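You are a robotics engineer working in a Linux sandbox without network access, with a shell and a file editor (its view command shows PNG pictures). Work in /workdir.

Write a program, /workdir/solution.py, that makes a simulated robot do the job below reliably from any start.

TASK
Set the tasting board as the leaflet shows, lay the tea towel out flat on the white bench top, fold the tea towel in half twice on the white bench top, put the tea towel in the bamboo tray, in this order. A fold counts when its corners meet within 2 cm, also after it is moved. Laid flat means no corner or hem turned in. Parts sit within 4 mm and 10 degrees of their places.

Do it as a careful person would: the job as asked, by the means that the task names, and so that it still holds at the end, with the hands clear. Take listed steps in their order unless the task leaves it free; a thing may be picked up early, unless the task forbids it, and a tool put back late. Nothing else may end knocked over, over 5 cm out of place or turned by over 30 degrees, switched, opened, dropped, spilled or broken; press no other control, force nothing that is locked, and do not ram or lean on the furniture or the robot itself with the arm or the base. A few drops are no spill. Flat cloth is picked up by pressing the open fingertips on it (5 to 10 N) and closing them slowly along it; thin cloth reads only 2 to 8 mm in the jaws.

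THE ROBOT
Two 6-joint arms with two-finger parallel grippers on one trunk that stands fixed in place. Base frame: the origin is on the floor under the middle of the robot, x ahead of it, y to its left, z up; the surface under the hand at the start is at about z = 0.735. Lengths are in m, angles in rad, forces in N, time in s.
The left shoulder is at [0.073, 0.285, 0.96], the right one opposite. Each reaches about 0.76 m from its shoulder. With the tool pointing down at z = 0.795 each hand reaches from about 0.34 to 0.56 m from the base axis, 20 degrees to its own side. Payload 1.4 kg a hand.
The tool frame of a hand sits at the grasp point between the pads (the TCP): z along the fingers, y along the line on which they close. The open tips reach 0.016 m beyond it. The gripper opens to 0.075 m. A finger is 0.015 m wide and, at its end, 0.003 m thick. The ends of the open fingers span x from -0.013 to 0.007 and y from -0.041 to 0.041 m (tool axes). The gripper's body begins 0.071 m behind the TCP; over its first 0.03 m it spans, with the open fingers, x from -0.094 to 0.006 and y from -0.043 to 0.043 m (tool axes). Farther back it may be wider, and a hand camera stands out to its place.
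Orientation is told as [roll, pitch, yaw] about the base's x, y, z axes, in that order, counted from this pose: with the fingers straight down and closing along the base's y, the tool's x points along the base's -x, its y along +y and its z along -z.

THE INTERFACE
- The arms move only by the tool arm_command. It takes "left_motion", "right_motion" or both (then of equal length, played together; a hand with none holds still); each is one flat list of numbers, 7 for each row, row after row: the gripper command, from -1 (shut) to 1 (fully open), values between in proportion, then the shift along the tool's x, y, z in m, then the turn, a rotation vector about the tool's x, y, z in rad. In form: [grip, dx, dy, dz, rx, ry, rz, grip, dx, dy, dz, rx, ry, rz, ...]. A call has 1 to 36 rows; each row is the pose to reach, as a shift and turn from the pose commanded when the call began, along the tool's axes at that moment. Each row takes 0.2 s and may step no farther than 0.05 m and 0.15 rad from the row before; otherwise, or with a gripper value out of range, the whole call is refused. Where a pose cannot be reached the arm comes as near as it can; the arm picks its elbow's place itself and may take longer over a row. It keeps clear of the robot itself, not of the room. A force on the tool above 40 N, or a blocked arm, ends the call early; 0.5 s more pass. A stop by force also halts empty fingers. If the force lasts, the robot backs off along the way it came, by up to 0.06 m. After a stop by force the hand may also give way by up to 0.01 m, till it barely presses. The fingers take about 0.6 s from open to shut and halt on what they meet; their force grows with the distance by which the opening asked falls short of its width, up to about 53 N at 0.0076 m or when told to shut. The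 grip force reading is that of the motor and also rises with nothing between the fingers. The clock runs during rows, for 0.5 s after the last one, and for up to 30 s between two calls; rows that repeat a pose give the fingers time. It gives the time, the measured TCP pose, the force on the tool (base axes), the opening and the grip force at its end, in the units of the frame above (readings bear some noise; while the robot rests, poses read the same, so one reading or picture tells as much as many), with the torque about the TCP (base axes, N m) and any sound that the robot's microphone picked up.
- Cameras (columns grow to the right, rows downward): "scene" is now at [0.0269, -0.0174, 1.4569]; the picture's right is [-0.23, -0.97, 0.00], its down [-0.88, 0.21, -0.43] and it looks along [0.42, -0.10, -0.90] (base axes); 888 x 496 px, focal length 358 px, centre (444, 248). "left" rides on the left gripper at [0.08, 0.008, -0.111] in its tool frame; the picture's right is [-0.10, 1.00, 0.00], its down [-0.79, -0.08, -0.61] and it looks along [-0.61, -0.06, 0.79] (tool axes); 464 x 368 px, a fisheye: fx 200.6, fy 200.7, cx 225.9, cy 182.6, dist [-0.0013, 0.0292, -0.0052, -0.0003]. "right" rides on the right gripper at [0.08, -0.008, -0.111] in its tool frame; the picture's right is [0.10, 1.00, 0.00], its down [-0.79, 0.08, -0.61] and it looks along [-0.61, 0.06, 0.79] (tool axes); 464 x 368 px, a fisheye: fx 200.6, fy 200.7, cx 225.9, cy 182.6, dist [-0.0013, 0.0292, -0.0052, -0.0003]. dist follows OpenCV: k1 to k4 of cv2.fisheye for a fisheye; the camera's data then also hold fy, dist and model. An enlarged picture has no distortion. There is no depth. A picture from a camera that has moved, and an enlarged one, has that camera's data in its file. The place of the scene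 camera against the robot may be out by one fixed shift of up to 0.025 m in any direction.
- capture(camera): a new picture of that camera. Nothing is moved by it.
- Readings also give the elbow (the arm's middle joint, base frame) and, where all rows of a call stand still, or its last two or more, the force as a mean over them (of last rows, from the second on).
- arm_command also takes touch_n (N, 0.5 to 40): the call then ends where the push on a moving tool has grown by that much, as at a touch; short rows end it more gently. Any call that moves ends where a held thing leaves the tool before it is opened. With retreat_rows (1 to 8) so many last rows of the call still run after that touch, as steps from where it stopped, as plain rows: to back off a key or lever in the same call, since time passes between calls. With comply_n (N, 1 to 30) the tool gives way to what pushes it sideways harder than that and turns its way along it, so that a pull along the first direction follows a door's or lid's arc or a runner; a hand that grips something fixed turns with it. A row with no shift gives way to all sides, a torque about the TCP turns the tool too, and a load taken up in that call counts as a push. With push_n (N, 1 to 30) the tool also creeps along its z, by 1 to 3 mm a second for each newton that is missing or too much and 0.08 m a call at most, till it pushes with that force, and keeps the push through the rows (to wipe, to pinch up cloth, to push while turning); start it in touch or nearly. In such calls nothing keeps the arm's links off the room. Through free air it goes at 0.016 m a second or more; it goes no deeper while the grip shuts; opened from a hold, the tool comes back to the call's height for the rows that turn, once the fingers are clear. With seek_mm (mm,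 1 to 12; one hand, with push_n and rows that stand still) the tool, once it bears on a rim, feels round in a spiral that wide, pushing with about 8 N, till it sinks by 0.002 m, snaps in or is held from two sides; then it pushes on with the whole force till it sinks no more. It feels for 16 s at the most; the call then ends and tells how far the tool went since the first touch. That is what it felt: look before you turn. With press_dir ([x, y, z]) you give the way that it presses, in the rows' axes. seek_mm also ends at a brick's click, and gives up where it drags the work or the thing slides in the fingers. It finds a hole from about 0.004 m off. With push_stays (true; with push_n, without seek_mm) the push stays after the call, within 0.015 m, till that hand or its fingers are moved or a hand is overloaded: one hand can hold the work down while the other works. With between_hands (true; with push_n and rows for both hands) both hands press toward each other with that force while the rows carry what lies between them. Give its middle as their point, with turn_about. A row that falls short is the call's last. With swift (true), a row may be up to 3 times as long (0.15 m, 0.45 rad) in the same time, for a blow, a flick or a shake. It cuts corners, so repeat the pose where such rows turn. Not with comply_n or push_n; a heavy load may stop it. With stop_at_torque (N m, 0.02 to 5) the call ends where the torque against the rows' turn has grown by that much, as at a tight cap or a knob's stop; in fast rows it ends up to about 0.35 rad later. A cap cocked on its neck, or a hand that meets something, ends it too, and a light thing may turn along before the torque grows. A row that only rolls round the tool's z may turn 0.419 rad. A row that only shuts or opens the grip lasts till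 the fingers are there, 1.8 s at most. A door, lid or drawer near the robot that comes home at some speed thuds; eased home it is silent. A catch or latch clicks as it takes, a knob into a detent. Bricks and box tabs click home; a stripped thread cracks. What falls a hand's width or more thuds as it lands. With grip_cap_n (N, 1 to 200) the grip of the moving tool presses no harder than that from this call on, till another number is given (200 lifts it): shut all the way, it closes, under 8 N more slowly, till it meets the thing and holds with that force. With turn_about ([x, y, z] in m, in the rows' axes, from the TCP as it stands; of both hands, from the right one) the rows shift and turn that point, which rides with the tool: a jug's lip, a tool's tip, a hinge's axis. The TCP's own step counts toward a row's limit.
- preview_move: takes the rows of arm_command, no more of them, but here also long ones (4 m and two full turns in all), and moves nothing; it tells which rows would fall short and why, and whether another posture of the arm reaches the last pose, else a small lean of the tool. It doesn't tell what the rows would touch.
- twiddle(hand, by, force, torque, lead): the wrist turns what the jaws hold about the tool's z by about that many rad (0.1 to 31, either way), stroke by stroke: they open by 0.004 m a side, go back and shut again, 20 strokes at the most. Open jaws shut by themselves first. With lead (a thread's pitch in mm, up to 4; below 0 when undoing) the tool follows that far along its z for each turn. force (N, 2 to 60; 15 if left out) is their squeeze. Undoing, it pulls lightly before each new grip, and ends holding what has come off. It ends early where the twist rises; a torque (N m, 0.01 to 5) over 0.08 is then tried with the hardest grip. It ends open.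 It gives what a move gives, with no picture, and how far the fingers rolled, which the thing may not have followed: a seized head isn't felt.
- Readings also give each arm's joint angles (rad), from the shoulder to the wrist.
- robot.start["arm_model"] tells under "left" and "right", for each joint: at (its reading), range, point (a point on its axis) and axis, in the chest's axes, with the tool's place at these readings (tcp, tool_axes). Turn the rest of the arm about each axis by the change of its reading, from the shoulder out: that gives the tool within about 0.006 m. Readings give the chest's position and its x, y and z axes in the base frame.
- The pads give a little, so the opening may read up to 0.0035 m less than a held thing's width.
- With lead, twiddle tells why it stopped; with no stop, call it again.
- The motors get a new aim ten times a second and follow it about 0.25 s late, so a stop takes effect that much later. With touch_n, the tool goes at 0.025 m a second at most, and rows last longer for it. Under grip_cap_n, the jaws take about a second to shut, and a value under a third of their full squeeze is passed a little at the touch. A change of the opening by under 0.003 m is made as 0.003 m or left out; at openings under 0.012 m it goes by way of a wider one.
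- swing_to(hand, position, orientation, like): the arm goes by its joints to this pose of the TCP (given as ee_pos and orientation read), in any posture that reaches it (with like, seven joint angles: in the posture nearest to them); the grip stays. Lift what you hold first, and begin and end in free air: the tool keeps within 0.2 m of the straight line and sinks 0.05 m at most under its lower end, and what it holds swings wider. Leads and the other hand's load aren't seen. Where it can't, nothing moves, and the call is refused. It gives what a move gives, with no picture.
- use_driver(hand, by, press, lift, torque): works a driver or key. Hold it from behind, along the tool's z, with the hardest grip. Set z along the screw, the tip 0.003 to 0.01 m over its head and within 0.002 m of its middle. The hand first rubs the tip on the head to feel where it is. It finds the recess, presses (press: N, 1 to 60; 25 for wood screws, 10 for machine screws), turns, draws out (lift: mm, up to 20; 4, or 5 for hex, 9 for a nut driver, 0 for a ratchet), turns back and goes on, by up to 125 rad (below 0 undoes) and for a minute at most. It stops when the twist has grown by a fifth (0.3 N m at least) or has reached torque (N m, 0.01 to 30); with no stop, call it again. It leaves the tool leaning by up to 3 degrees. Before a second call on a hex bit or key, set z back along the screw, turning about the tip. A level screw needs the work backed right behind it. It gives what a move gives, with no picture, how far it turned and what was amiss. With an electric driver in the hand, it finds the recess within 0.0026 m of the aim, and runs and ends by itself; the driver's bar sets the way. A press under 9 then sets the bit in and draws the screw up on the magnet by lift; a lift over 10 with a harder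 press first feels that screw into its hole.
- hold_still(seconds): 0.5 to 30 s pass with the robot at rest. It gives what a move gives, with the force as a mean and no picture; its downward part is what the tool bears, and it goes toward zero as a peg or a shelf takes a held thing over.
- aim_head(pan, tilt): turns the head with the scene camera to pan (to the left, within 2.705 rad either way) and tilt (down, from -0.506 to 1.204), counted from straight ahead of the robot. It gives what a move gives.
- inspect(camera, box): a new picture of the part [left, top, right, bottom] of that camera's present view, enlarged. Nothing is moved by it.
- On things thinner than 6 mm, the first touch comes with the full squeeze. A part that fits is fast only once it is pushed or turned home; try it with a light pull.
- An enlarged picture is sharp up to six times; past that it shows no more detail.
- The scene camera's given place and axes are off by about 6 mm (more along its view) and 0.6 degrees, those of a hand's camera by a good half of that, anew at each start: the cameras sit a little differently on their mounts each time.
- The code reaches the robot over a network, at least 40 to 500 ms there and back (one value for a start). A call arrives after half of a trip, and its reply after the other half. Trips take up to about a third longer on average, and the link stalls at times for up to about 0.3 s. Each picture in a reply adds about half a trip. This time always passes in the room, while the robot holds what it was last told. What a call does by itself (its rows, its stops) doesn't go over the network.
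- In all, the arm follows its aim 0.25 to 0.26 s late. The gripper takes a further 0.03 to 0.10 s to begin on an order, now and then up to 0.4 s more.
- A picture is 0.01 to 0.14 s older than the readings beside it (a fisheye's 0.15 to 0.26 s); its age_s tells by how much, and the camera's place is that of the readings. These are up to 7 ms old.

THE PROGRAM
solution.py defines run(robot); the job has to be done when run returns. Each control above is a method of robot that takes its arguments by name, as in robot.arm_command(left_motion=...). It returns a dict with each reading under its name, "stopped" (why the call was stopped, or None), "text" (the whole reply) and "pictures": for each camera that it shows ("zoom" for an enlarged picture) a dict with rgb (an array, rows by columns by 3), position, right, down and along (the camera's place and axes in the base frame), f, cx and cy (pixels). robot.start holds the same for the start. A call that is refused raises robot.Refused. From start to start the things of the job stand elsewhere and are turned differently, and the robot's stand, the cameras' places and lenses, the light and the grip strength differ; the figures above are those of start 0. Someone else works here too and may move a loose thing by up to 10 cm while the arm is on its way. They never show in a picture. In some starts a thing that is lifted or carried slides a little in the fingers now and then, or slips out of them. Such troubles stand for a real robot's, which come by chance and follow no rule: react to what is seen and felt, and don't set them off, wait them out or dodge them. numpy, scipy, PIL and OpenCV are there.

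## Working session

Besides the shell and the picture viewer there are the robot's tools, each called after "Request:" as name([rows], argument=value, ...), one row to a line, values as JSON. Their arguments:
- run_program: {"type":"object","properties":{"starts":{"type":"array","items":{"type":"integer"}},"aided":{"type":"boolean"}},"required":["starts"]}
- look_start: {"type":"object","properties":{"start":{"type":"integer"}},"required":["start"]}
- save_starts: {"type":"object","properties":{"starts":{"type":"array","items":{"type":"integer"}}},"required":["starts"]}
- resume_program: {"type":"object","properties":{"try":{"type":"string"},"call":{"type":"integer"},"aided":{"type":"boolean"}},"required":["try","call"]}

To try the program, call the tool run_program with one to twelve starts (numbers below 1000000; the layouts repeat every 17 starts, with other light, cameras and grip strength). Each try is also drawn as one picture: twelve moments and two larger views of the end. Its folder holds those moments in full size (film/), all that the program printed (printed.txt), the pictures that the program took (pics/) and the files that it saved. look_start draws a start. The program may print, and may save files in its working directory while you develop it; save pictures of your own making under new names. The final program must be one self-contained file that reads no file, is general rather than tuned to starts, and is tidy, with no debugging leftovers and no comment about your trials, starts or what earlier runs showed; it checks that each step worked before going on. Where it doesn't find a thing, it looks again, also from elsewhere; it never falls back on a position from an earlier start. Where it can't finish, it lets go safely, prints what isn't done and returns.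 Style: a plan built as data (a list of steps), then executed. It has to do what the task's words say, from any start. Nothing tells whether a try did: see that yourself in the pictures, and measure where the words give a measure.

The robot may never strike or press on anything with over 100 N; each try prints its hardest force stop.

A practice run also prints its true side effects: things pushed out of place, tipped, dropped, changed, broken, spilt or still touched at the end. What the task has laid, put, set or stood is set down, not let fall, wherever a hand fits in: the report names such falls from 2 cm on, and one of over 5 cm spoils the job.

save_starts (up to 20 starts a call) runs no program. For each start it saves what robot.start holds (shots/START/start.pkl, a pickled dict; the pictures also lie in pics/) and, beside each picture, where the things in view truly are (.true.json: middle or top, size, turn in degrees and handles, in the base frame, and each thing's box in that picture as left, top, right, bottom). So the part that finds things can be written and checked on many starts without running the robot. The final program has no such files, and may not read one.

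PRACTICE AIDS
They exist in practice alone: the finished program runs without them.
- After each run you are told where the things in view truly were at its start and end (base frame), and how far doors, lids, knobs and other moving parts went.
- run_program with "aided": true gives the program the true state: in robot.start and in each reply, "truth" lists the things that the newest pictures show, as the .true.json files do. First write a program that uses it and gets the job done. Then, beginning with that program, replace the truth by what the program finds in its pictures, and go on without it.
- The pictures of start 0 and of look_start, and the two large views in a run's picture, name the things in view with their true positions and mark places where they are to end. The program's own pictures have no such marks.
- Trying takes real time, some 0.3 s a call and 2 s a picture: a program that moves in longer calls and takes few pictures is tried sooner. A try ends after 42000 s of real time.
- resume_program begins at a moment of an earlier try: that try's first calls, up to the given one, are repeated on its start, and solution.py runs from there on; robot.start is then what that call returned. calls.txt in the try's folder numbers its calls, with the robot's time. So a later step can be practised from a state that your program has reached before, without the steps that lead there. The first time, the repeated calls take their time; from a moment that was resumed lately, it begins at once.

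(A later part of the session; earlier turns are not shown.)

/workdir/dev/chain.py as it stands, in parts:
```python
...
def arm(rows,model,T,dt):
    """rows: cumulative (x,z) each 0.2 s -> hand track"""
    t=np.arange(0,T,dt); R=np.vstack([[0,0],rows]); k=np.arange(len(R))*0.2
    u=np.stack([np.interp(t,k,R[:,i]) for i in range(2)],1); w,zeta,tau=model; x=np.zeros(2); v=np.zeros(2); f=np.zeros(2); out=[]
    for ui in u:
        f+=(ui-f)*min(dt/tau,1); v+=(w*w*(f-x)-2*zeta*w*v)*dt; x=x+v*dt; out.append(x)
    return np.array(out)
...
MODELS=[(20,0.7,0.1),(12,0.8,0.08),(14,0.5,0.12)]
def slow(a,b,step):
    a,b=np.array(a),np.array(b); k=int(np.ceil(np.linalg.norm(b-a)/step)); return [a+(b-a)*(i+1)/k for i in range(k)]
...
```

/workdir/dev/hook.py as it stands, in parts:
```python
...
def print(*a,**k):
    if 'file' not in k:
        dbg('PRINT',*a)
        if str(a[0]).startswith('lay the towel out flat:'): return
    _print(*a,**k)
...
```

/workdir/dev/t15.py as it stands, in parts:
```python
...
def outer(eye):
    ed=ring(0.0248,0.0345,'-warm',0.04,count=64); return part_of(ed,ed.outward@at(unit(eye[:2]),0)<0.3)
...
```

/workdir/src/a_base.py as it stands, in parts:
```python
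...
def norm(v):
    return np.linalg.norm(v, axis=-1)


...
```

```bash
cd /workdir; cat src/k_folds.py src/z_plan.py dev/x2.py dev/variants.py dev/hook.py
```

```text
# ---------------------------------------------------------------- folding the towel and putting it away

TILT = 0.8  # how far the fingers point back as they lay a crease down

# How a fold is made: the layers that it starts from, the pinch's opening and force, how far the hems hang over the
# bench, and how high the fingertips end.
Fold = namedtuple("Fold", "layers opening force clear end")
FIRST_FOLD, SECOND_FOLD = Fold(1, 0.043, 7.0, 0.025, 0.005), Fold(2, 0.043, 11.0, 0.04, 0.007)

# Where the held towel is to be: the place of the fingertips' middle, its turn since it was taken, and the fingers' tilt.
Stage = namedtuple("Stage", "point turn tilt")


def middle_of(pinches):
    return np.mean([each.nip.spot for each in pinches.values()], 0)


def held_poses(job, room, pinches, stage):
    """By hand, the strain and the pose at a stage."""
    spin, middle = rot(UP * stage.turn), middle_of(pinches)
    return {hand: holding_at(job, room, hand, stage.point + spin @ at(each.nip.spot - middle, 0), rot(stage.tilt) @ spin @ each.tool.R)
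            for hand, each in pinches.items()}


def move_held(job, pinches, stages, pace=0.02):
    room = Room(job.blocks(tray_open=True))
    poses = [held_poses(job, room, pinches, stage) for stage in stages]
    haul(job, {hand: [each[hand][1] for each in poses] for hand in pinches}, pace=pace)


def laying_stages(fold, goal, way, turn):
    """The stages that trail the doubled towel down, going this way, till the fingertips are at the goal."""
    length, drag, tilt = (TOWEL_SIDE - fold.opening) / 2, 0.03, TILT * np.cross(UP, way)
    steps = ((length + drag + 0.04, length + fold.clear, 0.0), (length + drag + 0.02, length + 0.004, 0.1),
             (length + drag - 0.03, length - 0.03, 0.3), (0.45 * length + drag, 0.45 * length, 0.75),
             (0.12 * length + drag, 0.1 * length + fold.end, 1.0), (0.8 * drag, fold.end + 0.002, 1.0), (0.0, fold.end, 1.0))
    return [Stage(at(goal - back * way[:2], BENCH_Z + rise), turn, share * tilt) for back, rise, share in steps]


def choose_lay(job, fold, pinches, width, way, turn, goals):
    """The stages for the goal, among these with their costs, that has most room for the towel and suits the arms best."""
    solid, room, best = Room(job.blocks()), Room(job.blocks(tray_open=True)), (np.inf, None)

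    def crowding(goal):
        corners = np.array([goal + ahead * way[:2] + side * width / 2 * across(way)
                            for ahead, side in ((0.025, -1), (0.025, 1), (-0.2, 1), (-0.2, -1))])
        border = lifted(border_of(corners), BENCH_Z)
        return 30 * (max(0.035 - solid.distance(border).min(), 0) + max(0.03 + beyond_edge(job.bench, BENCH_HALF, border).max(), 0))

    for cost, goal in sorted(((cost + crowding(goal), goal) for cost, goal in goals), key=lambda option: option[0]):
        if cost >= best[0]:
            break
        stages = laying_stages(fold, goal, way, turn)
        checks = ((stages[0], 0.3), (stages[-1], 1.0), (stages[-1]._replace(point=stages[-1].point + 0.04 * way), 0.5))
        cost += sum(weight * strain for stage, weight in checks for strain, _ in held_poses(job, room, pinches, stage).values())
        best = min(best, (cost, stages), key=lambda option: option[0])
    dbg("lay plan", best[0], best[1][-1].point, way, turn)
    return best[1]


def fold_by_crease(job, cloth, fold, pinches, stages, way):
    """Lifts the towel by the line of its crease, so that the halves hang together, and trails them down."""
    first, level = stages[0], np.zeros(3)
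    start, top = at(middle_of(pinches), BENCH_Z), at(middle_of(pinches), first.point[2])
    pinch(job, cloth, pinches, fold.force, 0.002, fold.layers)
    move_held(job, pinches, [Stage(start + share * (top - start), 0.0, level) for share in (0.3, 0.65, 1.0)])
    dbg("TRUE", "hung", [job.hand_view(hand) and 0 for hand in pinches])
    move_held(job, pinches, [Stage(top + share * (first.point - top), share * first.turn, level) for share in (0.33, 0.66, 1.0)])
    job.rig.grip(pinches, 0.0, rows=3)
    move_held(job, pinches, stages[1:], pace=0.015)
    dbg("TRUE", "laid", [job.rig.pose(h).R[:, 2].round(2).tolist() for h in pinches])
    slip_out(job, pinches, [0.045 * way + 0.006 * UP], 0.01 + 0.002 * fold.layers)
    job.folds.append(way[:2])


def into_tray(job):
    """The way along one of the tray's sides that leads from the towel's place into it."""
    ways = heading(job.tray.yaw + np.arange(4) * np.pi / 2)
    return ways[np.argmax(ways @ (job.tray.p - job.place.p)[:2])]


def middle_pinch(job, fold, middle, way):
    return plan_pinches(job, {"left": [Nip(middle, way, fold.opening, 0.0)]})


def fold_once(job):
    """Folds the flat towel so that its crease lies toward the robot."""
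    cloth, place, fold = look_at_towel(job), job.place, FIRST_FOLD._replace(**V["f1"])
    ends = middles_of(cloth.square(place.yaw))[[0, 2]]
    line = unit(ends[1] - ends[0])
    nips = [[Nip(cloth.edge_toward(np.mean(ends, 0), side * line) - side * 0.009 * line, across(line), fold.opening, 0.0)]
            for side in (-1, 1)]
    pinches = plan_pinches(job, dict(zip(("right", "left"), nips)))
    if not pinches:
        raise Trouble("the towel's sides are out of reach")
    way, goals = -place.R[:, 0], []
    for offset in itertools.product(np.arange(-0.06, 0.03, 0.015), np.arange(-0.03, 0.07, 0.02)):
        goal = place([*offset, 0])[:2]
        ease = ease_of(middle_pinch(job, SECOND_FOLD, goal - 0.05 * way[:2], across(way)))
        goals.append((1.5 * min(1 - ease, 2), goal))
    turn = wrap(bearing(way) - bearing(across(line)))
    fold_by_crease(job, cloth, fold, pinches, choose_lay(job, fold, pinches, TOWEL_SIDE, way, turn, goals), way)
    cloth = look_at_towel(job, 2)
    dbg("FOLD1", sides_of(cloth.quad()), sides_of(cloth.box()), cloth.misses(cloth.quad()))


def fold_again(job):
    """Folds the doubled towel so that its new crease lies toward the tray."""
    cloth, fold, way = look_at_towel(job, 2), SECOND_FOLD._replace(**V["f2"]), at(into_tray(job), 0)
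    quad = cloth.quad()
    long = np.argmax(sides_of(quad))
    line = unit(quad[long - 3] - quad[long] + quad[long - 2] - quad[long - 1])
    line = line * np.sign(line @ way[:2])
    pinches = middle_pinch(job, fold, quad.mean(0), line)
    if not pinches:
        raise Trouble("the towel's middle is out of reach")
    goals = [(3 * abs(aside) + 3 * abs(before - 0.125), job.tray.p[:2] - (TRAY_HALF[0] + before) * way[:2] + aside * across(way))
             for before in (0.095, 0.11, 0.125, 0.14) for aside in np.arange(-4, 5) * 0.02]
    turn = wrap(bearing(way) - bearing(line))
    fold_by_crease(job, cloth, fold, pinches, choose_lay(job, fold, pinches, TOWEL_SIDE / 2, way, turn, goals), way)
    cloth = look_at_towel(job, 4)
    dbg("FOLD2", sides_of(cloth.quad()), sides_of(cloth.box()), cloth.misses(cloth.quad()))


def scoop(job, cloth, pinches, out):
    """Slides the lower finger of a tilted hand under the folded towel's crease, and shuts the other one on it."""
    rig, opening = job.rig, 0.03
    (hand, each), = pinches.items()
    start = Stage(at(each.nip.spot + 0.045 * out[:2], BENCH_Z + 0.001), 0.0, TILT * np.cross(UP, out))
    shut = held_poses(job, Room(job.blocks(tray_open=True)), pinches, start)[hand][1]
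    wide = shut.shifted(upper_side(shut) * opening / 2)
    job.come_to({hand: wide.shifted(0.04 * UP)}, opening)
    for height in (0.02, 0.008):
        sight_cloth(job, hand, cloth, each.nip.spot, 0.2, [0.007, 0.007, 0.003])
        rig.settle(hand, wide.shifted(height * UP))
    rig.settle(hand, wide, sink=True, press=3.0)
    dbg("TRUE", "down", (rig.pose(hand).p - wide.p) * 1e3, rig.state[hand + "_contact_force"])
    sweep(rig, {hand: -0.055 * out}, opening, 7)
    dbg("TRUE", "round", job.hand_view(hand) and 0)
    now = rig.pose(hand)
    push_on(rig, {hand: [now.shifted(0.003 * UP - upper_side(now) * opening / 2)]}, opening=0.0, pace=0.003)
    rig.grip([hand], 0.0, rows=3, grip_cap_n=200)
    dbg("TRUE", "shut")
    if rig.width(hand) < 2.5 * LAYER:
        raise Trouble("the fingers didn't get round the folded towel")


def put_in_tray(job):
    """Takes the folded towel by its last crease and draws it low over the rim into the tray."""
    cloth, way = look_at_towel(job, 4), at(into_tray(job), 0)
    quad = cloth.quad()
    crease = np.argmax(middles_of(quad) @ job.folds[-1])
    out = at(-across(unit(quad[crease - 3] - quad[crease])), 0)
    pinches = plan_pinches(job, {"left": [Nip(middles_of(quad)[crease] - 0.028 * out[:2], out[:2], 0.03, 0.0)]})
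    if not pinches:
        raise Trouble("the folded towel is out of reach")
    scoop(job, cloth, pinches, out)
    now, turn, tilt = tips_of(job.rig.pose("left")), wrap(bearing(way) - bearing(out)), TILT * np.cross(UP, way)
    goal = at(job.tray.p, TRAY_FLOOR_Z + 0.007) + rot(UP * turn) @ at(now[:2] - cloth.box().mean(0), 0)
    rim = at(goal - 0.17 * way, BENCH_Z + 0.05)
    move_held(job, pinches, [Stage(now + (rim - now) * [0.4, 0.4, 0.7], turn / 2, rot(-UP * turn / 2) @ tilt),
                             *(Stage(point, turn, tilt) for point in (rim, rim + 0.09 * way, goal - 0.03 * way + 0.015 * UP, goal))], 0.012)
    dbg("TRUE", "laid")
    slip_out(job, pinches, [0.02 * way + 0.012 * UP, 0.035 * way + 0.04 * UP], 0.014)
    cloth = look_at_towel(job, 6)
    dbg("TRAY", sides_of(cloth.quad()), sides_of(cloth.box()), job.tray.inverse()(lifted(cloth.box(), 0))[:, :2].tolist())
# ---------------------------------------------------------------- the plan

def get_ready(job):
    with contextlib.suppress(Trouble, AttributeError):
        job.rig.call("aim_head", pan=0.0, tilt=1.05)
    job.survey()


def finish(job):
    job.park()


def let_go_safely(job):
    """Sets down what the hands hold and lifts them clear."""
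    rig = job.rig
    shut = [hand for hand in SIDES if hand not in job.held and rig.opening[hand] < 0.001]
    if job.place and shut:
        put_cloth_down(job, shut)
    for hand in SIDES:
        if hand in job.held and rig.width(hand) > job.held[hand].kind.width - 0.008:
            kind, held = job.held[hand]
            now = rig.pose(hand) @ held
            spots = [p for p in free_spots(job, kind) if rig.slack(hand, tool_for(job, hand, Pose(p, now.R))) > 0.3]
            stand_on_bench(job, hand, upright(min(spots, key=lambda p: norm(p - now.p), default=at(now.p, BENCH_Z)), now.yaw))
        job.held.pop(hand, None)
        if rig.pose(hand).p[2] < 0.885:
            rig.grip([hand], min(max(rig.width(hand) + 0.01, rig.opening[hand]), FULL_OPENING))
            rig.move({hand: job.rising(hand)})


Step = namedtuple("Step", "name action arguments tries")
PLAN = [
    Step("look the bench over", get_ready, (), 3),
    *(Step(f"put the {seat.name} in its place", place_part, (seat,), 6) for seat in SEATS),
    Step("lay the towel out flat", spread, (), 3),
    Step("fold the towel in half", fold_once, (), 2),
    Step("fold the towel in half again", fold_again, (), 2),
    Step("put the towel in the tray", put_in_tray, (), 2),
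    Step("take the hands clear", finish, (), 2),
]


def carry_out(job, step):
    for _ in range(step.tries):
        try:
            step.action(job, *step.arguments)
            return True
        except Trouble as trouble:
            print(f"{step.name}: {trouble}")
            with contextlib.suppress(Trouble):
                let_go_safely(job)
    return False


def run(robot):
    job = Job(robot)
    for number, step in enumerate(PLAN):
        dbg("STEP", step.name)
        if not carry_out(job, step):
            print("Not done:", "; ".join(left.name for left in PLAN[number:]))
            return
    print("Done.")
import os
START=int(os.getcwd().rsplit('start',1)[1].split('_')[0]) if 'start' in os.getcwd() else 0
H=np.pi/2
V=dict(angle=H/2,flap=0.035,behind=0.018,roll=0.01,press=9.0,f1={},f2={},tea=True,least=0,most=8,skip=0)
STROKES=[]; VARIANTS={}
exec(open('/workdir/dev/variants.py').read())
V.update(VARIANTS.get(START,{}))
_R=dict(n=0,s=0)
def next_round(flat):
    n=_R['n']; _R['n']+=1; dbg('FLAT',flat)
    return flat and n>=V['least'] or n>=V['most']
def next_stroke():
    _R['s']+=1
    if STROKES: V.update(STROKES[(START+_R['s'])%len(STROKES)])
def main(robot):
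    job=Job(robot); dbg('V',START,V)
    for number,step in enumerate(PLAN):
        if step.action is place_part and not V['tea']: continue
        if 0<number<V['skip']: continue
        dbg('STEP',step.name)
        if V['skip'] and not job.place and number:
            job.place=choose_place(job)
            for hand in SIDES: tune(job,hand)
        ok=carry_out(job,step._replace(tries=8) if step.action is spread else step)
        t=_towel()
        if t and step.action in (spread,fold_once,fold_again,put_in_tray):
            C=np.array(t['own_corners']); print(step.action.__name__,ok,t.get('lies_open'),(np.sort(norm(C[:,None]-C)[np.triu_indices(4,1)])*1000).round().astype(int))
        if not ok and step.action is not place_part: break
VARIANTS={192:dict(tea=False,most=3)}
import time as _time, pickle as _pickle, traceback as _tb
np.set_printoptions(precision=3,suppress=True,linewidth=200)
_log=open('dbg.txt','w'); _S=dict(n=0,rig=None,t0=_time.time(),views=[])
def _towel():
    t=[x for x in _S.get('truth') or [] if x['name']=='tea towel' and 'own_corners' in x]; return t[0] if t else None
def dbg(*a):
    if a and isinstance(a[0],str) and a[0]=='TRUE':
        t=_towel(); r=_S['rig']
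        if not t: return
        C=np.array(t['own_corners']); _S.setdefault('marks',[]).append(dict(n=_S['n'],tag=a[1],C=C,open=t.get('lies_open'),top=t['top_z'],tools={h:tuple(r.pose(h)) for h in SIDES},w={h:r.width(h) for h in SIDES}))
        a=a+(t.get('lies_open'),t['top_z'],(C*1000).round().astype(int).tolist(),*[(h[0],(tips_of(r.pose(h))*1000).round().astype(int).tolist(),round(r.width(h)*1000,1)) for h in SIDES if r.pose(h).p[0]>0.1])
    r=_S['rig']; t=r.state.get('clock',0) if r else 0
    print(f"{_S['n']:4d} {t:6.1f}",*[np.round(x,4) if isinstance(x,(float,np.ndarray,np.floating)) else x for x in a],file=_log,flush=True)
_call=Rig.call
def _c(self,tool,**k):
    _S['rig']=self; r=_call(self,tool,**k); _S['n']+=1
    if tool=='arm_command':
        _S.setdefault('calls',[]).append(dict(n=_S['n'],k=k,aim={h:tuple(self.aim[h]) for h in SIDES},st={a:b for a,b in r.items() if a not in('pictures','truth')}))
        if r['stopped'] or 'out of reach' in r['text']: dbg('STOP',(r['stopped'] or '')[:80],*[(h[0],self.pose(h).p.round(3).tolist(),r[h+'_contact_force']) for h in SIDES],'gap %.3f'%arms_gap({h:self.reading(h) for h in SIDES},hand_balls(0.03)))
    if r.get('truth') is not None: _S['truth']=r['truth']
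    return r
Rig.call=_c
_view=Rig.view
def _v(self,camera,picture,white=None):
    v=_view(self,camera,picture,white)
    _S['views'].append(dict(n=_S['n'],cam=camera,pic={k:(cv2.imencode('.png',x)[1] if k=='rgb' else x) for k,x in picture.items()},white=v.white,pose=tuple(v.pose),truth=_S.get('truth'),tools={h:tuple(self.pose(h)) for h in SIDES},state={k:x for k,x in self.state.items() if k not in('pictures','text','truth','arm_model')}))
    return v
Rig.view=_v
_print=print
def print(*a,**k):
    if 'file' not in k:
        dbg('PRINT',*a)
        if str(a[0]).startswith('lay the towel out flat:'): return
    _print(*a,**k)
_run=run
def run(robot):
    try: globals().get('main',_run)(robot)
    except Exception:
        dbg(_tb.format_exc()); _print(_tb.format_exc()[-600:])
    finally:
        _pickle.dump(_S['views'],open('views.pkl','wb')); _pickle.dump(_S.get('marks',[]),open('marks.pkl','wb')); _pickle.dump(_S.get('calls',[]),open('calls.pkl','wb')); _print('real',int(_time.time()-_S['t0']),'clock',_S['rig'].state.get('clock'),'calls',_S['n'])
```

```bash
cd /workdir; cat src/f_world.py src/d_space.py; cat dev/chain.py; ls runs | tail -30
```

```text
# ---------------------------------------------------------------- what is where

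BRISK = {"pace": 0.044, "turn": 0.135}
OPEN_HAND = hand_balls(0.05)


def parked(hand):
    return Pose(np.array([0.06, 0.56 * SIDES[hand], 0.97]), tool_axes(1.5 * SIDES[hand]))


def part_blocks(part):
    pose, kind = upright(part.pose.p, part.pose.yaw), part.kind
    base = pose.p[2]
    if kind is LID:
        return [Block(pose, np.zeros(2), kind.radius, base + 0.013), Block(pose, np.zeros(2), 0.007, base + kind.height)]
    blocks = [Block(pose, np.zeros(2), kind.radius, base + kind.height)]
    if kind is POT:
        blocks.append(Block(pose, np.array([0.048, 0.0]), 0.005, base + 0.045))
    return blocks


class Job:
    """The robot and what is known of the bench."""

    def __init__(self, robot):
        self.rig = Rig(robot)
        self.bench = self.board = self.leaflet = self.tray = None
        self.placed = {}  # by seat name: the part's pose in the board's axes
        self.loose, self.cloth_blocks = [], []
        self.held = {}  # by hand: the part in it, posed in the tool's axes
        self.tuned = set()  # the hands whose cameras have been set against their fingers
        self.sighted = set()  # the hands that have been set right by the board or the tray
        self.failed = []  # ways of taking hold that came to nothing
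        self.place = None  # where the towel is laid out; x points away from the robot
        self.folds = []  # for each fold, the way from the loose edges to its crease
        self.chance = np.random.default_rng(0)

    def blocks(self, without=None, tray_open=False):
        blocks = [*ROBOT_BLOCKS, Block(self.board, BOARD_HALF, 0.0, BOARD_Z)]
        if self.leaflet:
            blocks.append(self.leaflet)
        if self.tray and tray_open:
            wall = upright([TRAY_HALF[0] - 0.004, 0, 0])
            blocks += [Block(self.tray @ upright([0, 0, 0], side * np.pi / 2) @ wall, np.array([0.004, TRAY_HALF[1]]), 0.0,
                             TRAY_RIM_Z) for side in range(4)]
        elif self.tray:
            blocks.append(Block(self.tray, TRAY_HALF, 0.0, TRAY_RIM_Z))
        return blocks + [block for part in self.on_board() + self.loose if part is not without
                         for block in part_blocks(part)]

    def on_board(self):
        return [Part(seat.kind, self.board @ self.placed[seat.name]) for seat in SEATS if seat.name in self.placed]

    def in_open(self, point, margin):
        """Whether a point is on the bench, and neither on nor behind the leaflet."""
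        behind = self.leaflet and beyond_edge(self.leaflet.pose @ upright([0.3, 0, 0]),
                                              self.leaflet.half + [0.31, 0.1], point) < 0
        return beyond_edge(self.bench, BENCH_HALF, point) < -margin and not behind

    def over(self, hand, pose, z, least=0.05):
        """A pose at a height over another, drawn in till it is in reach and clear of the leaflet."""
        pose = drawn_in(self.rig, hand, pose.at_height(z), least)
        for _ in range(24 if self.leaflet else 0):
            if Room([self.leaflet]).gap(pose, OPEN_HAND) > 0.02:
                break
            pose = pose.shifted(-0.005 * at(heading(facing_out(hand, pose.p)), 0))
        return pose

    def round_to(self, hand, a, b):
        """The way of an empty hand between two poses well over the bench."""
        return [self.over(hand, pose, pose.p[2], 0.0) for pose in way_round(self.rig, hand, a, b)]

    def rising(self, hand):
        """The way that lifts an empty hand well over the things on the bench."""
        pose = self.rig.pose(hand)
        return [self.over(hand, pose, z) for z in (0.83, 0.9) if z > pose.p[2] + 0.015] or [pose]

    def park(self, hands=SIDES):
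        """Takes the arms out of the scene camera's view."""
        rig = self.rig
        hands = [hand for hand in hands if norm(rig.pose(hand).p - parked(hand).p) > 0.05]
        for hand in [hand for hand in hands if not rig.elbow_up(hand)]:
            rig.swing(hand, parked(hand))
            hands.remove(hand)
        ways = {hand: self.rising(hand) for hand in hands}
        if ways:
            rig.move({hand: way + self.round_to(hand, way[-1], parked(hand)) for hand, way in ways.items()}, **BRISK)

    def way_to(self, hand, pose):
        """The way of an empty hand to well over a pose."""
        up = self.rising(hand)
        return up + self.round_to(hand, up[-1], self.over(hand, pose, max(pose.p[2], 0.9), 0.3))

    def parted(self, poses):
        """Poses of the hands, moved aside toward their shoulders as far as it takes for them to rise and turn freely."""
        balls, room = hand_balls(0.04), Room(self.blocks())
        for _ in range(15 if len(poses) > 1 else 0):
            if arms_gap(poses, balls) > 0.06:
                break
            steps = {hand: pose.shifted(0.01 * at(unit((shoulder(hand) - pose.p)[:2] + [0.25, 0]), 0))
                     for hand, pose in poses.items()}
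            poses = {hand: step if room.gap(step, balls) > 0.015 and self.rig.slack(hand, step) > 0.02 else poses[hand]
                     for hand, step in steps.items()}
        return poses

    def come_to(self, goals, opening):
        """Brings empty hands down to poses from above."""
        rig, aside = self.rig, self.parted(goals)
        rig.move({hand: self.way_to(hand, pose) for hand, pose in aside.items()}, opening, **BRISK)
        rig.move({hand: [self.over(hand, pose, max(pose.p[2], 0.84), 0.02), pose] + [goals[hand]] * (aside is not goals)
                  for hand, pose in aside.items()})

    def survey(self):
        """Looks the bench over with the arms out of the way; gives the picture."""
        rig = self.rig
        self.park()
        view = rig.look("scene")
        if self.tray is None:
            tray, score = find_tray(view, WORK_MIDDLE, 0.75, [])
            self.tray = levelled(tray, BENCH_Z) if score > 0.75 else None
        board, close = board_in_scene(rig, view, self.tray)
        if self.board is None:
            rig.shift_camera("scene", [view, close], UP * (BOARD_Z - board.p[2]))
            board = board.at_height(BOARD_Z)
            self.bench = find_bench(view, robot_mask(rig, view))
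            self.placed = {seat.name: seat.place for seat in seats_filled(close, board)}
        else:
            board = Pose(close.on_level(close.project(board.p), BOARD_Z), board.R)
        self.board = levelled(board, BOARD_Z)
        self.leaflet = find_leaflet(view, self.bench, self.board) or self.leaflet
        others = [block for block in (Block(self.board, BOARD_HALF, 0.0, BOARD_Z), self.leaflet) if block]
        tray, score = find_tray(view, WORK_MIDDLE, 0.75, others)
        if score > 0.55:
            self.tray = levelled(tray, BENCH_Z)
        self.cloth_blocks = self.heap_blocks(view)
        self.loose = self.loose_parts(view) if len(self.placed) < len(SEATS) else []
        dbg("survey", self.board.p, np.degrees(self.board.yaw), list(self.placed), *[(p.kind.name, p.pose.p.round(3).tolist()) for p in self.loose])
        return view

    def heap_blocks(self, view):
        """Posts that stand for the crumpled towel."""
        chart = Chart(WORK_MIDDLE, 0.6, 0.005, BENCH_Z + 0.01)
        cloth = (chart.draw(view, is_cloth(view)) > 0.5) & (beyond_edge(self.bench, BENCH_HALF, chart.points) < -0.02)
        depth = ndimage.distance_transform_edt(opened(cloth, 1))[::4, ::4] * chart.cell
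        return [Block(upright(point), np.zeros(2), 0.011, BENCH_Z + min(0.02 + inset, 0.055))
                for point, inset in zip(chart.points[::4, ::4][depth > 0], depth[depth > 0])]

    def loose_parts(self, view):
        parts = []
        for kind in (POT, LID, CUP):
            for spot in spots_of(kind, view, WORK_MIDDLE, 0.75):
                taken = any(norm(spot - part.pose.p[:2]) < 0.033 for part in self.on_board() + parts)
                if taken or not self.in_open(spot, 0.005):
                    continue
                base = BOARD_Z - 0.002 if beyond_edge(self.board, BOARD_HALF, spot) < 0 else BENCH_Z
                middle = view.on_level(view.project(at(spot, BENCH_Z + 0.7 * kind.height)), base + 0.7 * kind.height)
                close = self.rig.zoom("scene", view, middle + 0.065 * np.concatenate([np.eye(3), -np.eye(3)]))
                fit = fit_part(kind.edges, close, upright(at(middle, base)), [0.005, 0.005, 0.0005], 0.01)
                if fit.share > 0.5:
                    pose = spout_turn(close, fit.pose, np.arange(-3.1, 3.2, 0.1)) if kind is POT else fit.pose
                    parts.append(Part(kind, levelled(pose, base)))
                else:
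                    dbg("not a", kind.name, spot, fit.share)
        return parts

    def hand_view(self, hand):
        """A picture by a hand's camera, whose place is set against the fingertips at the first chance."""
        rig = self.rig
        view = rig.look(hand)
        if hand not in self.tuned and hand not in self.held and rig.width(hand) > 0.03:
            tool = rig.pose(hand)
            fit = fit_pose([view], lambda eye, reach: finger_edges(rig.width(hand)), tool,
                           [0.004, 0.004, 0.004, 0, 0, 0], [0.006, 0.004, 0.002, 0.001])
            dbg("fingers", hand, tool.inverse()(fit.pose.p), fit.share)
            if fit.share > 0.7:
                rig.shift_camera(hand, [view], tool.p - fit.pose.p)
                self.tuned.add(hand)
        return view

    def finger_mask(self, hand, view):
        tool = self.rig.pose(hand)
        return view.covered([tool(cloud) for cloud in finger_clouds(self.rig.width(hand))], 2).astype(np.float32)

    def sight_board(self, hand, view, parts=()):
        """Sets a hand right by the board as its camera sees it; True if the board is not where it was."""
        hidden = np.maximum(not_board(view), view.covered([part.pose(part.kind.body) for part in parts], 3))
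        seen = sight_slab(view, self.board, BOARD_HALF, board_edges, hidden)
        moved = norm(seen.p - self.board.p) > 0.035 or abs(wrap(seen.yaw - self.board.yaw)) > 0.17
        if moved:
            self.board = levelled(seen, BOARD_Z)
        self.rig.register(hand, [view], seen, self.board)
        self.sighted.add(hand)
        return moved

    def sight_tray(self, hand, view):
        """Sets a hand right by the tray as its camera sees it."""
        rim = self.tray.at_height(TRAY_RIM_Z)
        seen = sight_slab(view, rim, TRAY_HALF, tray_edges, not_board(view))
        if norm(seen.p - rim.p) > 0.04:
            raise Trouble("the tray isn't where it was")
        self.rig.register(hand, [view], seen, rim)
        self.sighted.add(hand)


def sight_slab(view, guess, half, edges, hidden):
    """The pose of the board or the tray in a picture by a hand's camera."""
    def fitted(start, reaches):
        return fit_pose([view], edges, start, [0.012, 0.012, 0.008, 0.04, 0.04, 0.08],
                        [*reaches, 0.006, 0.003, 0.002, 0.001], [hidden])

    fit = fitted(guess, [])
    if fit.share < 0.75:
        chart = Chart(guess.p, 0.27, 0.004, guess.p[2])
        rough, _ = find_slab(chart, wood_evidence(view, chart), half, guess.yaw + np.arange(-0.6, 0.61, 0.06))
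        fit = max(fit, *(fitted(start, reaches) for start in (guess, rough) for reaches in ([0.012], [0.02, 0.012])),
                  key=lambda f: f.share)
    dbg("slab seen", (fit.pose.p - guess.p) * 1e3, np.degrees(rotvec(fit.pose.R @ guess.R.T)), fit.share)
    if fit.share < 0.5:
        raise Trouble("the hand's camera doesn't show the board or the tray clearly")
    return fit.pose
# ---------------------------------------------------------------- room for the hands

# An upright block from the bench to its top, with its corners rounded by a radius that adds to its size.
Block = namedtuple("Block", "pose half radius top")
ROBOT_BLOCKS = [Block(upright([-0.04, 0, 0]), np.array([0.2, 0.425]), 0.0, 0.85),
                *(Block(upright(shoulder(hand)), np.zeros(2), 0.08, 1.05) for hand in SIDES)]


def hand_balls(opening):
    """Balls (x, y, z, radius) in the tool's axes that stand for the fingers, the gripper and its camera."""
    balls = [(x, side * (opening / 2 + 0.002 + 0.06 * back), TIP - 0.003 - back, 0.003 + 0.06 * back)
             for side in (-1, 1) for back in (0.0, 0.01, 0.02, 0.032, 0.044, 0.056)
             for x in np.linspace(0.003, -0.005 - back, 2 + int(back / 0.012))]
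    balls += [(x, side * (opening / 2 + 0.004), -0.047, 0.009) for side in (-1, 1) for x in (-0.072, -0.087)]
    balls += [(x, y, -0.085, 0.016) for x in (-0.08, -0.044, -0.008) for y in (-0.03, 0.0, 0.03)]
    balls += [(-0.044, 0, -0.125, 0.04), (-0.044, 0, -0.175, 0.05), (0.08, 0, -0.111, 0.018), (0.035, 0, -0.135, 0.012)]
    return np.array(balls)


def robot_mask(rig, view):
    """The part of a picture that the robot's base, arms and hands take up."""
    cube = np.array(list(itertools.product((-1, 1), repeat=3)))
    clouds = [cube * [0.165, 0.43, 0.05] + [0, 0, 0.8]]
    for hand in SIDES:
        tool, joints, _ = arm_at(hand, joints_for(hand, rig.reading(hand)))
        links = [*joints[1:5], tool([-0.044, 0, -0.09])]
        clouds += [np.concatenate([a + 0.045 * cube, b + 0.045 * cube]) for a, b in zip(links, links[1:])]
        clouds += [tool(ball[:3] + ball[3] * cube) for ball in hand_balls(rig.width(hand))]
    return view.covered(clouds, 2)


class Room:
    """Blocks to keep clear of."""

    def __init__(self, blocks):
        self.blocks = list(blocks)
        self.middles = np.array([block.pose.p[:2] for block in self.blocks]).reshape(-1, 1, 2)
        self.axes = np.array([block.pose.R[:2, :2] for block in self.blocks]).reshape(-1, 2, 2)
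        self.halves = np.array([block.half for block in self.blocks]).reshape(-1, 1, 2)
        self.radii, self.tops = np.array([block[2:] for block in self.blocks]).reshape(-1, 2).T[..., None]

    def distance(self, points):
        outside = np.abs((points[:, :2] - self.middles) @ self.axes) - self.halves
        beside = norm(np.maximum(outside, 0)) + np.minimum(outside.max(-1), 0) - self.radii
        return np.maximum(beside, points[:, 2] - self.tops).min(0, initial=1.0)

    def gap(self, tool, balls):
        """The least distance of balls that ride on the tool."""
        return (self.distance(tool(balls[:, :3])) - balls[:, 3]).min()


def arms_gap(poses, balls):
    """How much room to spare the two hands, and the forearms behind them, leave each other in these poses."""
    gaps = []
    for cloud, margin in ((balls, 0.02), (HULL, 0.014)):
        left, right = (poses[hand](cloud[:, :3]) for hand in SIDES)
        gaps.append((norm(left[:, None] - right) - cloud[:, 3:] - cloud[:, 3]).min() - margin)
    left, right = (np.linspace(*arm_at(hand, joints_for(hand, poses[hand]))[1][[2, 4]], 7) for hand in SIDES)
    return min(*gaps, norm(left[:, None] - right).min() - 0.13)


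def facing_out(hand, point):
    """The heading from a shoulder to a point."""
    return bearing(np.asarray(point)[:2] - shoulder(hand)[:2])


def tool_yaw(pose):
    return wrap(bearing(pose.R[:, 1]) - np.pi / 2)


def drawn_in(rig, hand, pose, least=0.2):
    """The pose, brought toward the shoulder, or else away from the robot, as far as it takes for the arm to reach it."""
    out = at(heading(facing_out(hand, pose.p)), 0)
    shifts = [*np.outer(np.arange(0, 0.2, 0.005), -out), *np.outer(np.arange(0.01, 0.1, 0.01), [1, 0, 0]),
              *np.outer(np.arange(0.02, 0.2, 0.02), out)]
    return next((pose.shifted(by) for by in shifts if rig.slack(hand, pose.shifted(by)) > least), pose)


def way_round(rig, hand, a, b):
    """Poses from a to b round the shoulder, with the wrist turning the way that it can."""
    ends = []
    for pose in (a, b):
        out = facing_out(hand, pose.p)
        ends.append([out, norm((pose.p - shoulder(hand))[:2]), wrap(tool_yaw(pose) - out), pose.p[2]])
    ends = np.array(ends)
    tilts = [Pose(np.zeros(3), rot(-UP * tool_yaw(pose)) @ pose.R) for pose in (a, b)]
    count = max(2, math.ceil(norm(b.p - a.p) / 0.028), math.ceil(norm(rotvec(a.R.T @ b.R)) / 0.1),
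                math.ceil(abs(ends[1, 2] - ends[0, 2]) / 0.2))
    way = []
    for share in np.arange(1, count) / count:
        out, radius, turn, z = ends[0] + share * (ends[1] - ends[0])
        place = at(shoulder(hand)[:2] + radius * heading(out), z)
        way.append(drawn_in(rig, hand, Pose(place, rot(UP * (out + turn)) @ tilts[0].toward(tilts[1], share).R), 0.05))
    return way + [b]


def way_over(rig, hand, b, balls, room, spare=0.014):
    """The lowest way that rises from where the hand is, keeps clear of the room and ends straight over b."""
    a = rig.pose(hand)
    for z in np.arange(max(a.p[2], b.p[2]), max(a.p[2], b.p[2]) + 0.2, 0.005):
        up, over = (drawn_in(rig, hand, pose.at_height(z), 0.02) for pose in (a, b))
        way = way_round(rig, hand, up, over)
        ends = min(room.gap(up, balls), room.gap(over, balls), spare)
        if ends > 0.4 * spare and all(room.gap(pose, balls) >= ends - 0.001 for pose in way):
            break
    return [up, *way]
import numpy as np
def arm(rows,model,T,dt):
    """rows: cumulative (x,z) each 0.2 s -> hand track"""
    t=np.arange(0,T,dt); R=np.vstack([[0,0],rows]); k=np.arange(len(R))*0.2
    u=np.stack([np.interp(t,k,R[:,i]) for i in range(2)],1); w,zeta,tau=model; x=np.zeros(2); v=np.zeros(2); f=np.zeros(2); out=[]
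    for ui in u:
        f+=(ui-f)*min(dt/tau,1); v+=(w*w*(f-x)-2*zeta*w*v)*dt; x=x+v*dt; out.append(x)
    return np.array(out)
def sim(rowsets,L,clear,hook,model,mu=0.4,ell=0.017,drag=0.6,T=None,dt=0.001):
    """batch over rowsets; hook: rest angles of the lowest hinges (forward +). gives tip angle at first touch, final overlap"""
    c=0.0143; n=int(round(L/c)); T=T or 0.2*max(map(len,rowsets))+0.7
    H=np.stack([arm(np.array(r,float),model,T,dt) for r in rowsets],1)+[0,n*c+clear]; B=len(rowsets)
    rest=np.zeros(n-1); rest[-len(hook):]=hook
    ang=np.concatenate([[0],np.cumsum(rest)]); X=np.tile(np.vstack([[0,0],np.cumsum(c*np.stack([np.sin(ang),-np.cos(ang)],1),0)])+H[0,0],(B,1,1)); Vv=np.zeros_like(X)
    m=np.full(n+1,c); m[-1]=c/2; W=1/m; W[0]=0; k=9.81*ell**3/c; first=np.full(B,np.nan); tf=np.full(B,np.nan)
    H=np.concatenate([np.tile(H[:1],(600,1,1)),H])
    for i,h in enumerate(H):
        d=np.diff(X,axis=1); a=np.arctan2(d[...,0],-d[...,1]); nr=np.stack([np.cos(a),np.sin(a)],-1)/c
        rate=np.sum(np.diff(Vv,axis=1)*nr,-1); M=k*((np.diff(a,axis=1)-rest+np.pi)%(2*np.pi)-np.pi+0.004*np.diff(rate,axis=1))
        Q=np.zeros((B,n)); Q[:,:-1]+=M; Q[:,1:]-=M; F=np.zeros_like(X); F[:,1:]+=Q[...,None]*nr; F[:,:-1]-=Q[...,None]*nr
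        Vv+=dt*(F*W[:,None]+[0,-9.81]-(drag if i>600 else 12)*Vv); P=X+dt*Vv; P[:,0]=h; push=np.zeros((B,n+1))
        for _ in range(12):
            for s in (0,1):
                j=np.arange(s,n,2); d=P[:,j+1]-P[:,j]; l=np.linalg.norm(d,axis=-1,keepdims=True); e=d/l*(l-c)/(W[j]+W[j+1])[:,None]
                P[:,j]+=e*W[j,None]; P[:,j+1]-=e*W[j+1,None]
            pen=np.maximum(-P[...,1],0); P[...,1]+=pen; push+=pen
        sl=P[...,0]-X[...,0]; P[...,0]-=np.clip(sl,-mu*push,mu*push)
        Vv=(P-X)/dt; X=P; t=(push.max(1)>0)&np.isnan(first); d=X[:,-1]-X[:,-3]; first[t]=np.degrees(np.arctan2(d[t,0],-d[t,1])); tf[t]=(i-600)*dt
    return first,tf,X[:,-1,0]-X[:,-3,0]<0
MODELS=[(20,0.7,0.1),(12,0.8,0.08),(14,0.5,0.12)]
def slow(a,b,step):
    a,b=np.array(a),np.array(b); k=int(np.ceil(np.linalg.norm(b-a)/step)); return [a+(b-a)*(i+1)/k for i in range(k)]
if __name__=='__main__':
    L=0.13; end=(0.19,-0.115)
    C={'slow':slow((0,0),(0.07,-0.045),0.015)+slow((0.07,-0.045),end,0.015),
       'normal max':slow((0,0),(0.08,-0.055),0.049)+slow((0.08,-0.055),end,0.03),
       'swift .10/.05':[(0.10,-0.05),(0.15,-0.08),end],
       'swift .13/.065':[(0.13,-0.065),(0.17,-0.09),end],
       'swift .13/.04,.05/.05':[(0.13,-0.04),(0.18,-0.09),end],
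       'swift .08/.06':[(0.08,-0.06),(0.15,-0.085),end],
       'wind .05 +.12/.07':[(-0.05,0),(0.07,-0.07),(0.13,-0.09),(0.15,-0.11)],
       'wind .05,0 +.12/.07':[(-0.05,0),(-0.05,0),(0.07,-0.07),(0.13,-0.09),(0.15,-0.11)],
       'wind .1 +.13/.07':[(-0.1,0),(0.03,-0.07),(0.1,-0.09),(0.12,-0.11)],
       'wind .05,.05 +.13/.07':[(-0.05,0),(-0.1,0),(0.03,-0.07),(0.1,-0.09),(0.12,-0.11)],
       'wind up':[(-0.06,0.02),(0.06,-0.06),(0.13,-0.09),(0.15,-0.11)]}
    res={k:'' for k in C}
    for model in MODELS:
        ok=np.zeros(len(C))
        for hk in (0,15,25,35,45,60):
            f,t,good=sim(list(C.values()),L,0.012,np.radians([hk,hk,0]),model); ok+=good*(hk>0)
            if hk==0: f0,t0=f,t
        for k,a,b,o in zip(C,f0,t0,ok): res[k]+=f' | {a:4.0f} deg t{b:.2f} ok to {2*(0,15,25,35,45,60)[int(o)]:3d}'
    for k in C: print(f'{k:24s}',res[k])
017_start200
017_start201
017_start202
018_start188
018_start189
018_start190
018_start191
018_start192
018_start193
018_start194
018_start197
018_start198
018_start200
018_start201
018_start202
019_start198
020_start184
021_start198
022_start198
023_start198
024_start198
025_start198
026_start198
027_start184
028_start184
029_start192
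030_start192
031_start192
032_start192
033_start192
```

```bash
cd /workdir/dev; cat > chain2.py <<'EOF'
import numpy as np, sys
from chain import arm, MODELS
def sim(H,n,hook,mu=0.4,ell=0.017,drag=0.6,dt=0.001):
    """H: (T,B,2) hand track, absolute; hook: (B,) rest angle of each of the two lowest hinges"""
    c=0.0143; B=H.shape[1]; rest=np.zeros((B,n-1)); rest[:,-3]=rest[:,-2]=hook
    ang=np.concatenate([np.zeros((B,1)),np.cumsum(rest,1)],1)
    X=np.concatenate([np.zeros((B,1,2)),np.cumsum(c*np.stack([np.sin(ang),-np.cos(ang)],-1),1)],1)+H[0][:,None]; Vv=np.zeros_like(X)
    m=np.full(n+1,c); m[-1]=c/2; W=1/m; W[0]=0; k=9.81*ell**3/c; first=np.full(B,np.nan); back=np.zeros(B)+9
    H=np.concatenate([np.tile(H[:1],(400,1,1)),H]); J=[np.arange(s,n,2) for s in (0,1)]
    for i,h in enumerate(H):
        d=np.diff(X,axis=1); a=np.arctan2(d[...,0],-d[...,1]); nr=np.stack([np.cos(a),np.sin(a)],-1)/c
        rate=np.sum(np.diff(Vv,axis=1)*nr,-1); M=k*((np.diff(a,axis=1)-rest+np.pi)%(2*np.pi)-np.pi+0.004*np.diff(rate,axis=1))
        Q=np.zeros((B,n)); Q[:,:-1]+=M; Q[:,1:]-=M; F=np.zeros_like(X); F[:,1:]+=Q[...,None]*nr; F[:,:-1]-=Q[...,None]*nr
        Vv+=dt*(F*W[:,None]+[0,-9.81]-(drag if i>400 else 15)*Vv); P=X+dt*Vv; P[:,0]=h; push=np.zeros((B,n+1))
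        for _ in range(8):
            for j in J:
                d=P[:,j+1]-P[:,j]; l=np.sqrt((d*d).sum(-1,keepdims=True)); e=d/l*(l-c)/(W[j]+W[j+1])[:,None]
                P[:,j]+=e*W[j,None]; P[:,j+1]-=e*W[j+1,None]
            pen=np.maximum(-P[...,1],0); P[...,1]+=pen; push+=pen
        sl=P[...,0]-X[...,0]; P[...,0]-=np.clip(sl,-mu*push,mu*push)
        Vv=(P-X)/dt; X=P; t=(push.max(1)>0)&np.isnan(first); d=X[:,-1]-X[:,-3]; first[t]=np.degrees(np.arctan2(d[t,0],-d[t,1])); back=np.minimum(back,X[...,0].min(1))
    return first,back,X
def finish(rows,end,step=0.03):
    rows=[np.array(r,float) for r in rows]; a=rows[-1]; mid=np.array([a[0]+0.5*(end[0]-a[0]),end[1]+0.25*(a[1]-end[1])])
    for b in (mid,np.array(end)):
        a=rows[-1]; k=max(1,int(np.ceil(np.linalg.norm(b-a)/step))); rows+=[a+(b-a)*(i+1)/k for i in range(k)]
    return rows
def judge(C,n,hooks=(0,35,45,55,65,-45),dz=(-0.008,0.012),drags=(0.6,),models=MODELS):
    """C: name -> absolute rows (x rel. to goal, z over bench), first is the start"""
    out={}; tracks=[]; hk=[]
    full={k:finish(r,(0,0.008)) for k,r in C.items()}; T=0.2*max(map(len,full.values()))+0.4
    for k,r in full.items():
        for m in models:
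            t=arm(np.array(r[1:])-r[0],m,T,0.001)+r[0]
            for z in dz:
                for h in hooks: tracks.append(t+np.outer(np.clip(t[:,1]/r[0][1],0,1),[0,z])); hk.append(np.radians(h))
    for drag in drags:
        f,b,X=sim(np.stack(tracks,1),n,np.array(hk),drag=drag); sh=(len(C),len(models),len(dz),len(hooks))
        good=(X[:,-1,0]<X[:,-2,0])&(X[:,-2,0]<X[:,-3,0])&(np.diff(X[...,0],axis=1)<0).all(1); f,b,good=f.reshape(sh),b.reshape(sh),good.reshape(sh)
        for i,k in enumerate(C): out.setdefault(k,[]).append((good[i].mean((0,1)),f[i,:,:,0].mean(),f[i,:,:,0].max(),b[i].min()))
    return out
def show(out):
    for k,rs in out.items(): print(f'{k:28s}',*[f'| ok {np.round(g,1)} tip {f:4.0f} worst {w:4.0f} back {b:.3f}' for g,f,w,b in rs])
if __name__=='__main__':
    from chain import slow
    n=int(sys.argv[1])
    if n==9:
        C={'slow':[(-0.195,0.15)]+slow((-0.195,0.15),(-0.125,0.095),0.015),
       'max':[(-0.195,0.15)]+slow((-0.195,0.15),(-0.08,0.06),0.049),
       'sw1':[(-0.195,0.15),(-0.075,0.09),(-0.04,0.055)],
       'sw2':[(-0.195,0.15),(-0.07,0.11),(-0.04,0.05)],
       'sw3':[(-0.195,0.15),(-0.1,0.1),(-0.05,0.05)],
       'w1':[(-0.12,0.15),(-0.18,0.16),(-0.07,0.08),(-0.04,0.05)],
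       'w2':[(-0.09,0.15),(-0.14,0.15),(-0.19,0.15),(-0.07,0.08),(-0.04,0.05)],
       'w3':[(-0.09,0.15),(-0.18,0.16),(-0.07,0.08),(-0.04,0.05)],
       'w4':[(-0.12,0.16),(-0.17,0.14),(-0.08,0.07),(-0.04,0.045)],
       'w5':[(-0.1,0.16),(-0.17,0.14),(-0.12,0.07),(-0.05,0.045)],
       'wn':[(-0.13,0.15),(-0.178,0.14),(-0.14,0.11),(-0.105,0.077),(-0.07,0.05)]}
    else:
        C={'slow':[(-0.33,0.3)]+slow((-0.33,0.3),(-0.12,0.1),0.025),
       'max':[(-0.33,0.3)]+slow((-0.33,0.3),(-0.12,0.1),0.049),
       'sw1':[(-0.33,0.3),(-0.22,0.27),(-0.12,0.17),(-0.08,0.07)],
       'sw2':[(-0.33,0.3),(-0.24,0.25),(-0.14,0.15),(-0.08,0.07)],
       'w1':[(-0.16,0.3),(-0.27,0.31),(-0.22,0.25),(-0.13,0.13),(-0.08,0.07)],
       'w2':[(-0.14,0.3),(-0.21,0.3),(-0.28,0.3),(-0.19,0.2),(-0.11,0.1),(-0.08,0.07)],
       'w3':[(-0.1,0.3),(-0.19,0.31),(-0.28,0.31),(-0.19,0.2),(-0.11,0.1),(-0.08,0.07)],
       'w4':[(-0.1,0.3),(-0.22,0.31),(-0.25,0.28),(-0.17,0.16),(-0.1,0.08)],
       'w5':[(-0.14,0.3),(-0.26,0.31),(-0.2,0.19),(-0.11,0.09)],
       'wn':[(-0.2,0.3),(-0.249,0.3),(-0.298,0.3)]+slow((-0.298,0.3),(-0.12,0.1),0.049)}
    show(judge(C,n,drags=(0.3,2.0)))
EOF
(timeout 560 python3 chain2.py 9 > /tmp/c9.txt &) ; timeout 560 python3 chain2.py 19; sleep 2; cat /tmp/c9.txt
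```

```text
slow                         | ok [1.  0.3 0.  0.  0.  1. ] tip   -2 worst    2 back -0.369 | ok [1. 0. 0. 0. 0. 1.] tip   -4 worst   -0 back -0.369
max                          | ok [1.  1.  0.5 0.5 0.3 1. ] tip   -9 worst   -2 back -0.369 | ok [1.  1.  0.5 0.5 0.  1. ] tip   -8 worst   -1 back -0.369
sw1                          | ok [0. 0. 0. 0. 0. 0.] tip  -42 worst  -31 back -0.369 | ok [0. 0. 0. 0. 0. 0.] tip  -37 worst  -27 back -0.369
sw2                          | ok [0.5 0.5 0.7 0.7 0.3 0.5] tip  -12 worst   -0 back -0.375 | ok [1.  1.  0.7 0.5 0.5 1. ] tip   -9 worst   -0 back -0.369
w1                           | ok [1.  1.  0.8 0.5 0.5 1. ] tip  -21 worst   33 back -0.355 | ok [1.  0.3 0.  0.  0.  0.7] tip   24 worst   35 back -0.306
w2                           | ok [0.5 0.5 0.3 0.2 0.2 0.5] tip  -38 worst    2 back -0.378 | ok [1.  0.8 0.  0.  0.  0.7] tip    6 worst   10 back -0.328
w3                           | ok [0.2 0.2 0.2 0.2 0.2 0. ] tip  -44 worst   -1 back -0.395 | ok [1.  1.  0.3 0.  0.  1. ] tip    6 worst   11 back -0.336
w4                           | ok [1.  1.  0.8 0.5 0.5 1. ] tip  -22 worst   13 back -0.380 | ok [1.  0.3 0.  0.  0.  0.7] tip    8 worst   22 back -0.344
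w5                           | ok [0.  0.  0.  0.  0.  0.5] tip   46 worst   53 back -0.308 | ok [0. 0. 0. 0. 0. 0.] tip   43 worst   48 back -0.278
wn                           | ok [0.3 0.3 0.3 0.5 0.5 0.5] tip  -32 worst  -26 back -0.383 | ok [1.  1.  1.  1.  0.8 1. ] tip  -23 worst  -16 back -0.357
slow                         | ok [1. 0. 0. 0. 0. 1.] tip   -1 worst    1 back -0.234 | ok [1. 0. 0. 0. 0. 1.] tip   -1 worst   -1 back -0.234
max                          | ok [1.  1.  0.7 0.5 0.  1. ] tip  -10 worst   -7 back -0.234 | ok [1.  1.  0.8 0.5 0.  1. ] tip  -10 worst  -10 back -0.234
sw1                          | ok [0. 0. 0. 0. 0. 0.] tip  -34 worst  -22 back -0.234 | ok [0.2 0.2 0.2 0.2 0.2 0.2] tip  -33 worst  -21 back -0.234
sw2                          | ok [0. 0. 0. 0. 0. 0.] tip  -41 worst  -32 back -0.234 | ok [0. 0. 0. 0. 0. 0.] tip  -41 worst  -34 back -0.234
sw3                          | ok [0.5 0.7 0.7 0.7 1.  0.5] tip  -26 worst  -19 back -0.234 | ok [1. 1. 1. 1. 1. 1.] tip  -26 worst  -17 back -0.234
w1                           | ok [0. 0. 0. 0. 0. 0.] tip  -61 worst  -50 back -0.201 | ok [0.3 0.2 0.2 0.5 0.3 0.5] tip  -44 worst  -10 back -0.193
w2                           | ok [0. 0. 0. 0. 0. 0.] tip  -64 worst  -53 back -0.229 | ok [0.  0.  0.  0.  0.  0.2] tip  -61 worst  -53 back -0.219
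w3                           | ok [0. 0. 0. 0. 0. 0.] tip  -66 worst  -54 back -0.207 | ok [0.3 0.2 0.3 0.3 0.3 0.5] tip  -43 worst   -0 back -0.197
w4                           | ok [0.8 1.  0.5 0.5 0.5 0.8] tip  -17 worst   16 back -0.191 | ok [1.  1.  0.5 0.5 0.5 1. ] tip    3 worst   18 back -0.190
w5                           | ok [1. 1. 0. 0. 0. 1.] tip    6 worst   22 back -0.207 | ok [1. 1. 0. 0. 0. 1.] tip   13 worst   24 back -0.191
wn                           | ok [1.  1.  0.5 0.5 0.5 1. ] tip  -11 worst    9 back -0.209 | ok [1.  1.  0.5 0.5 0.5 1. ] tip   -9 worst   11 back -0.202
```

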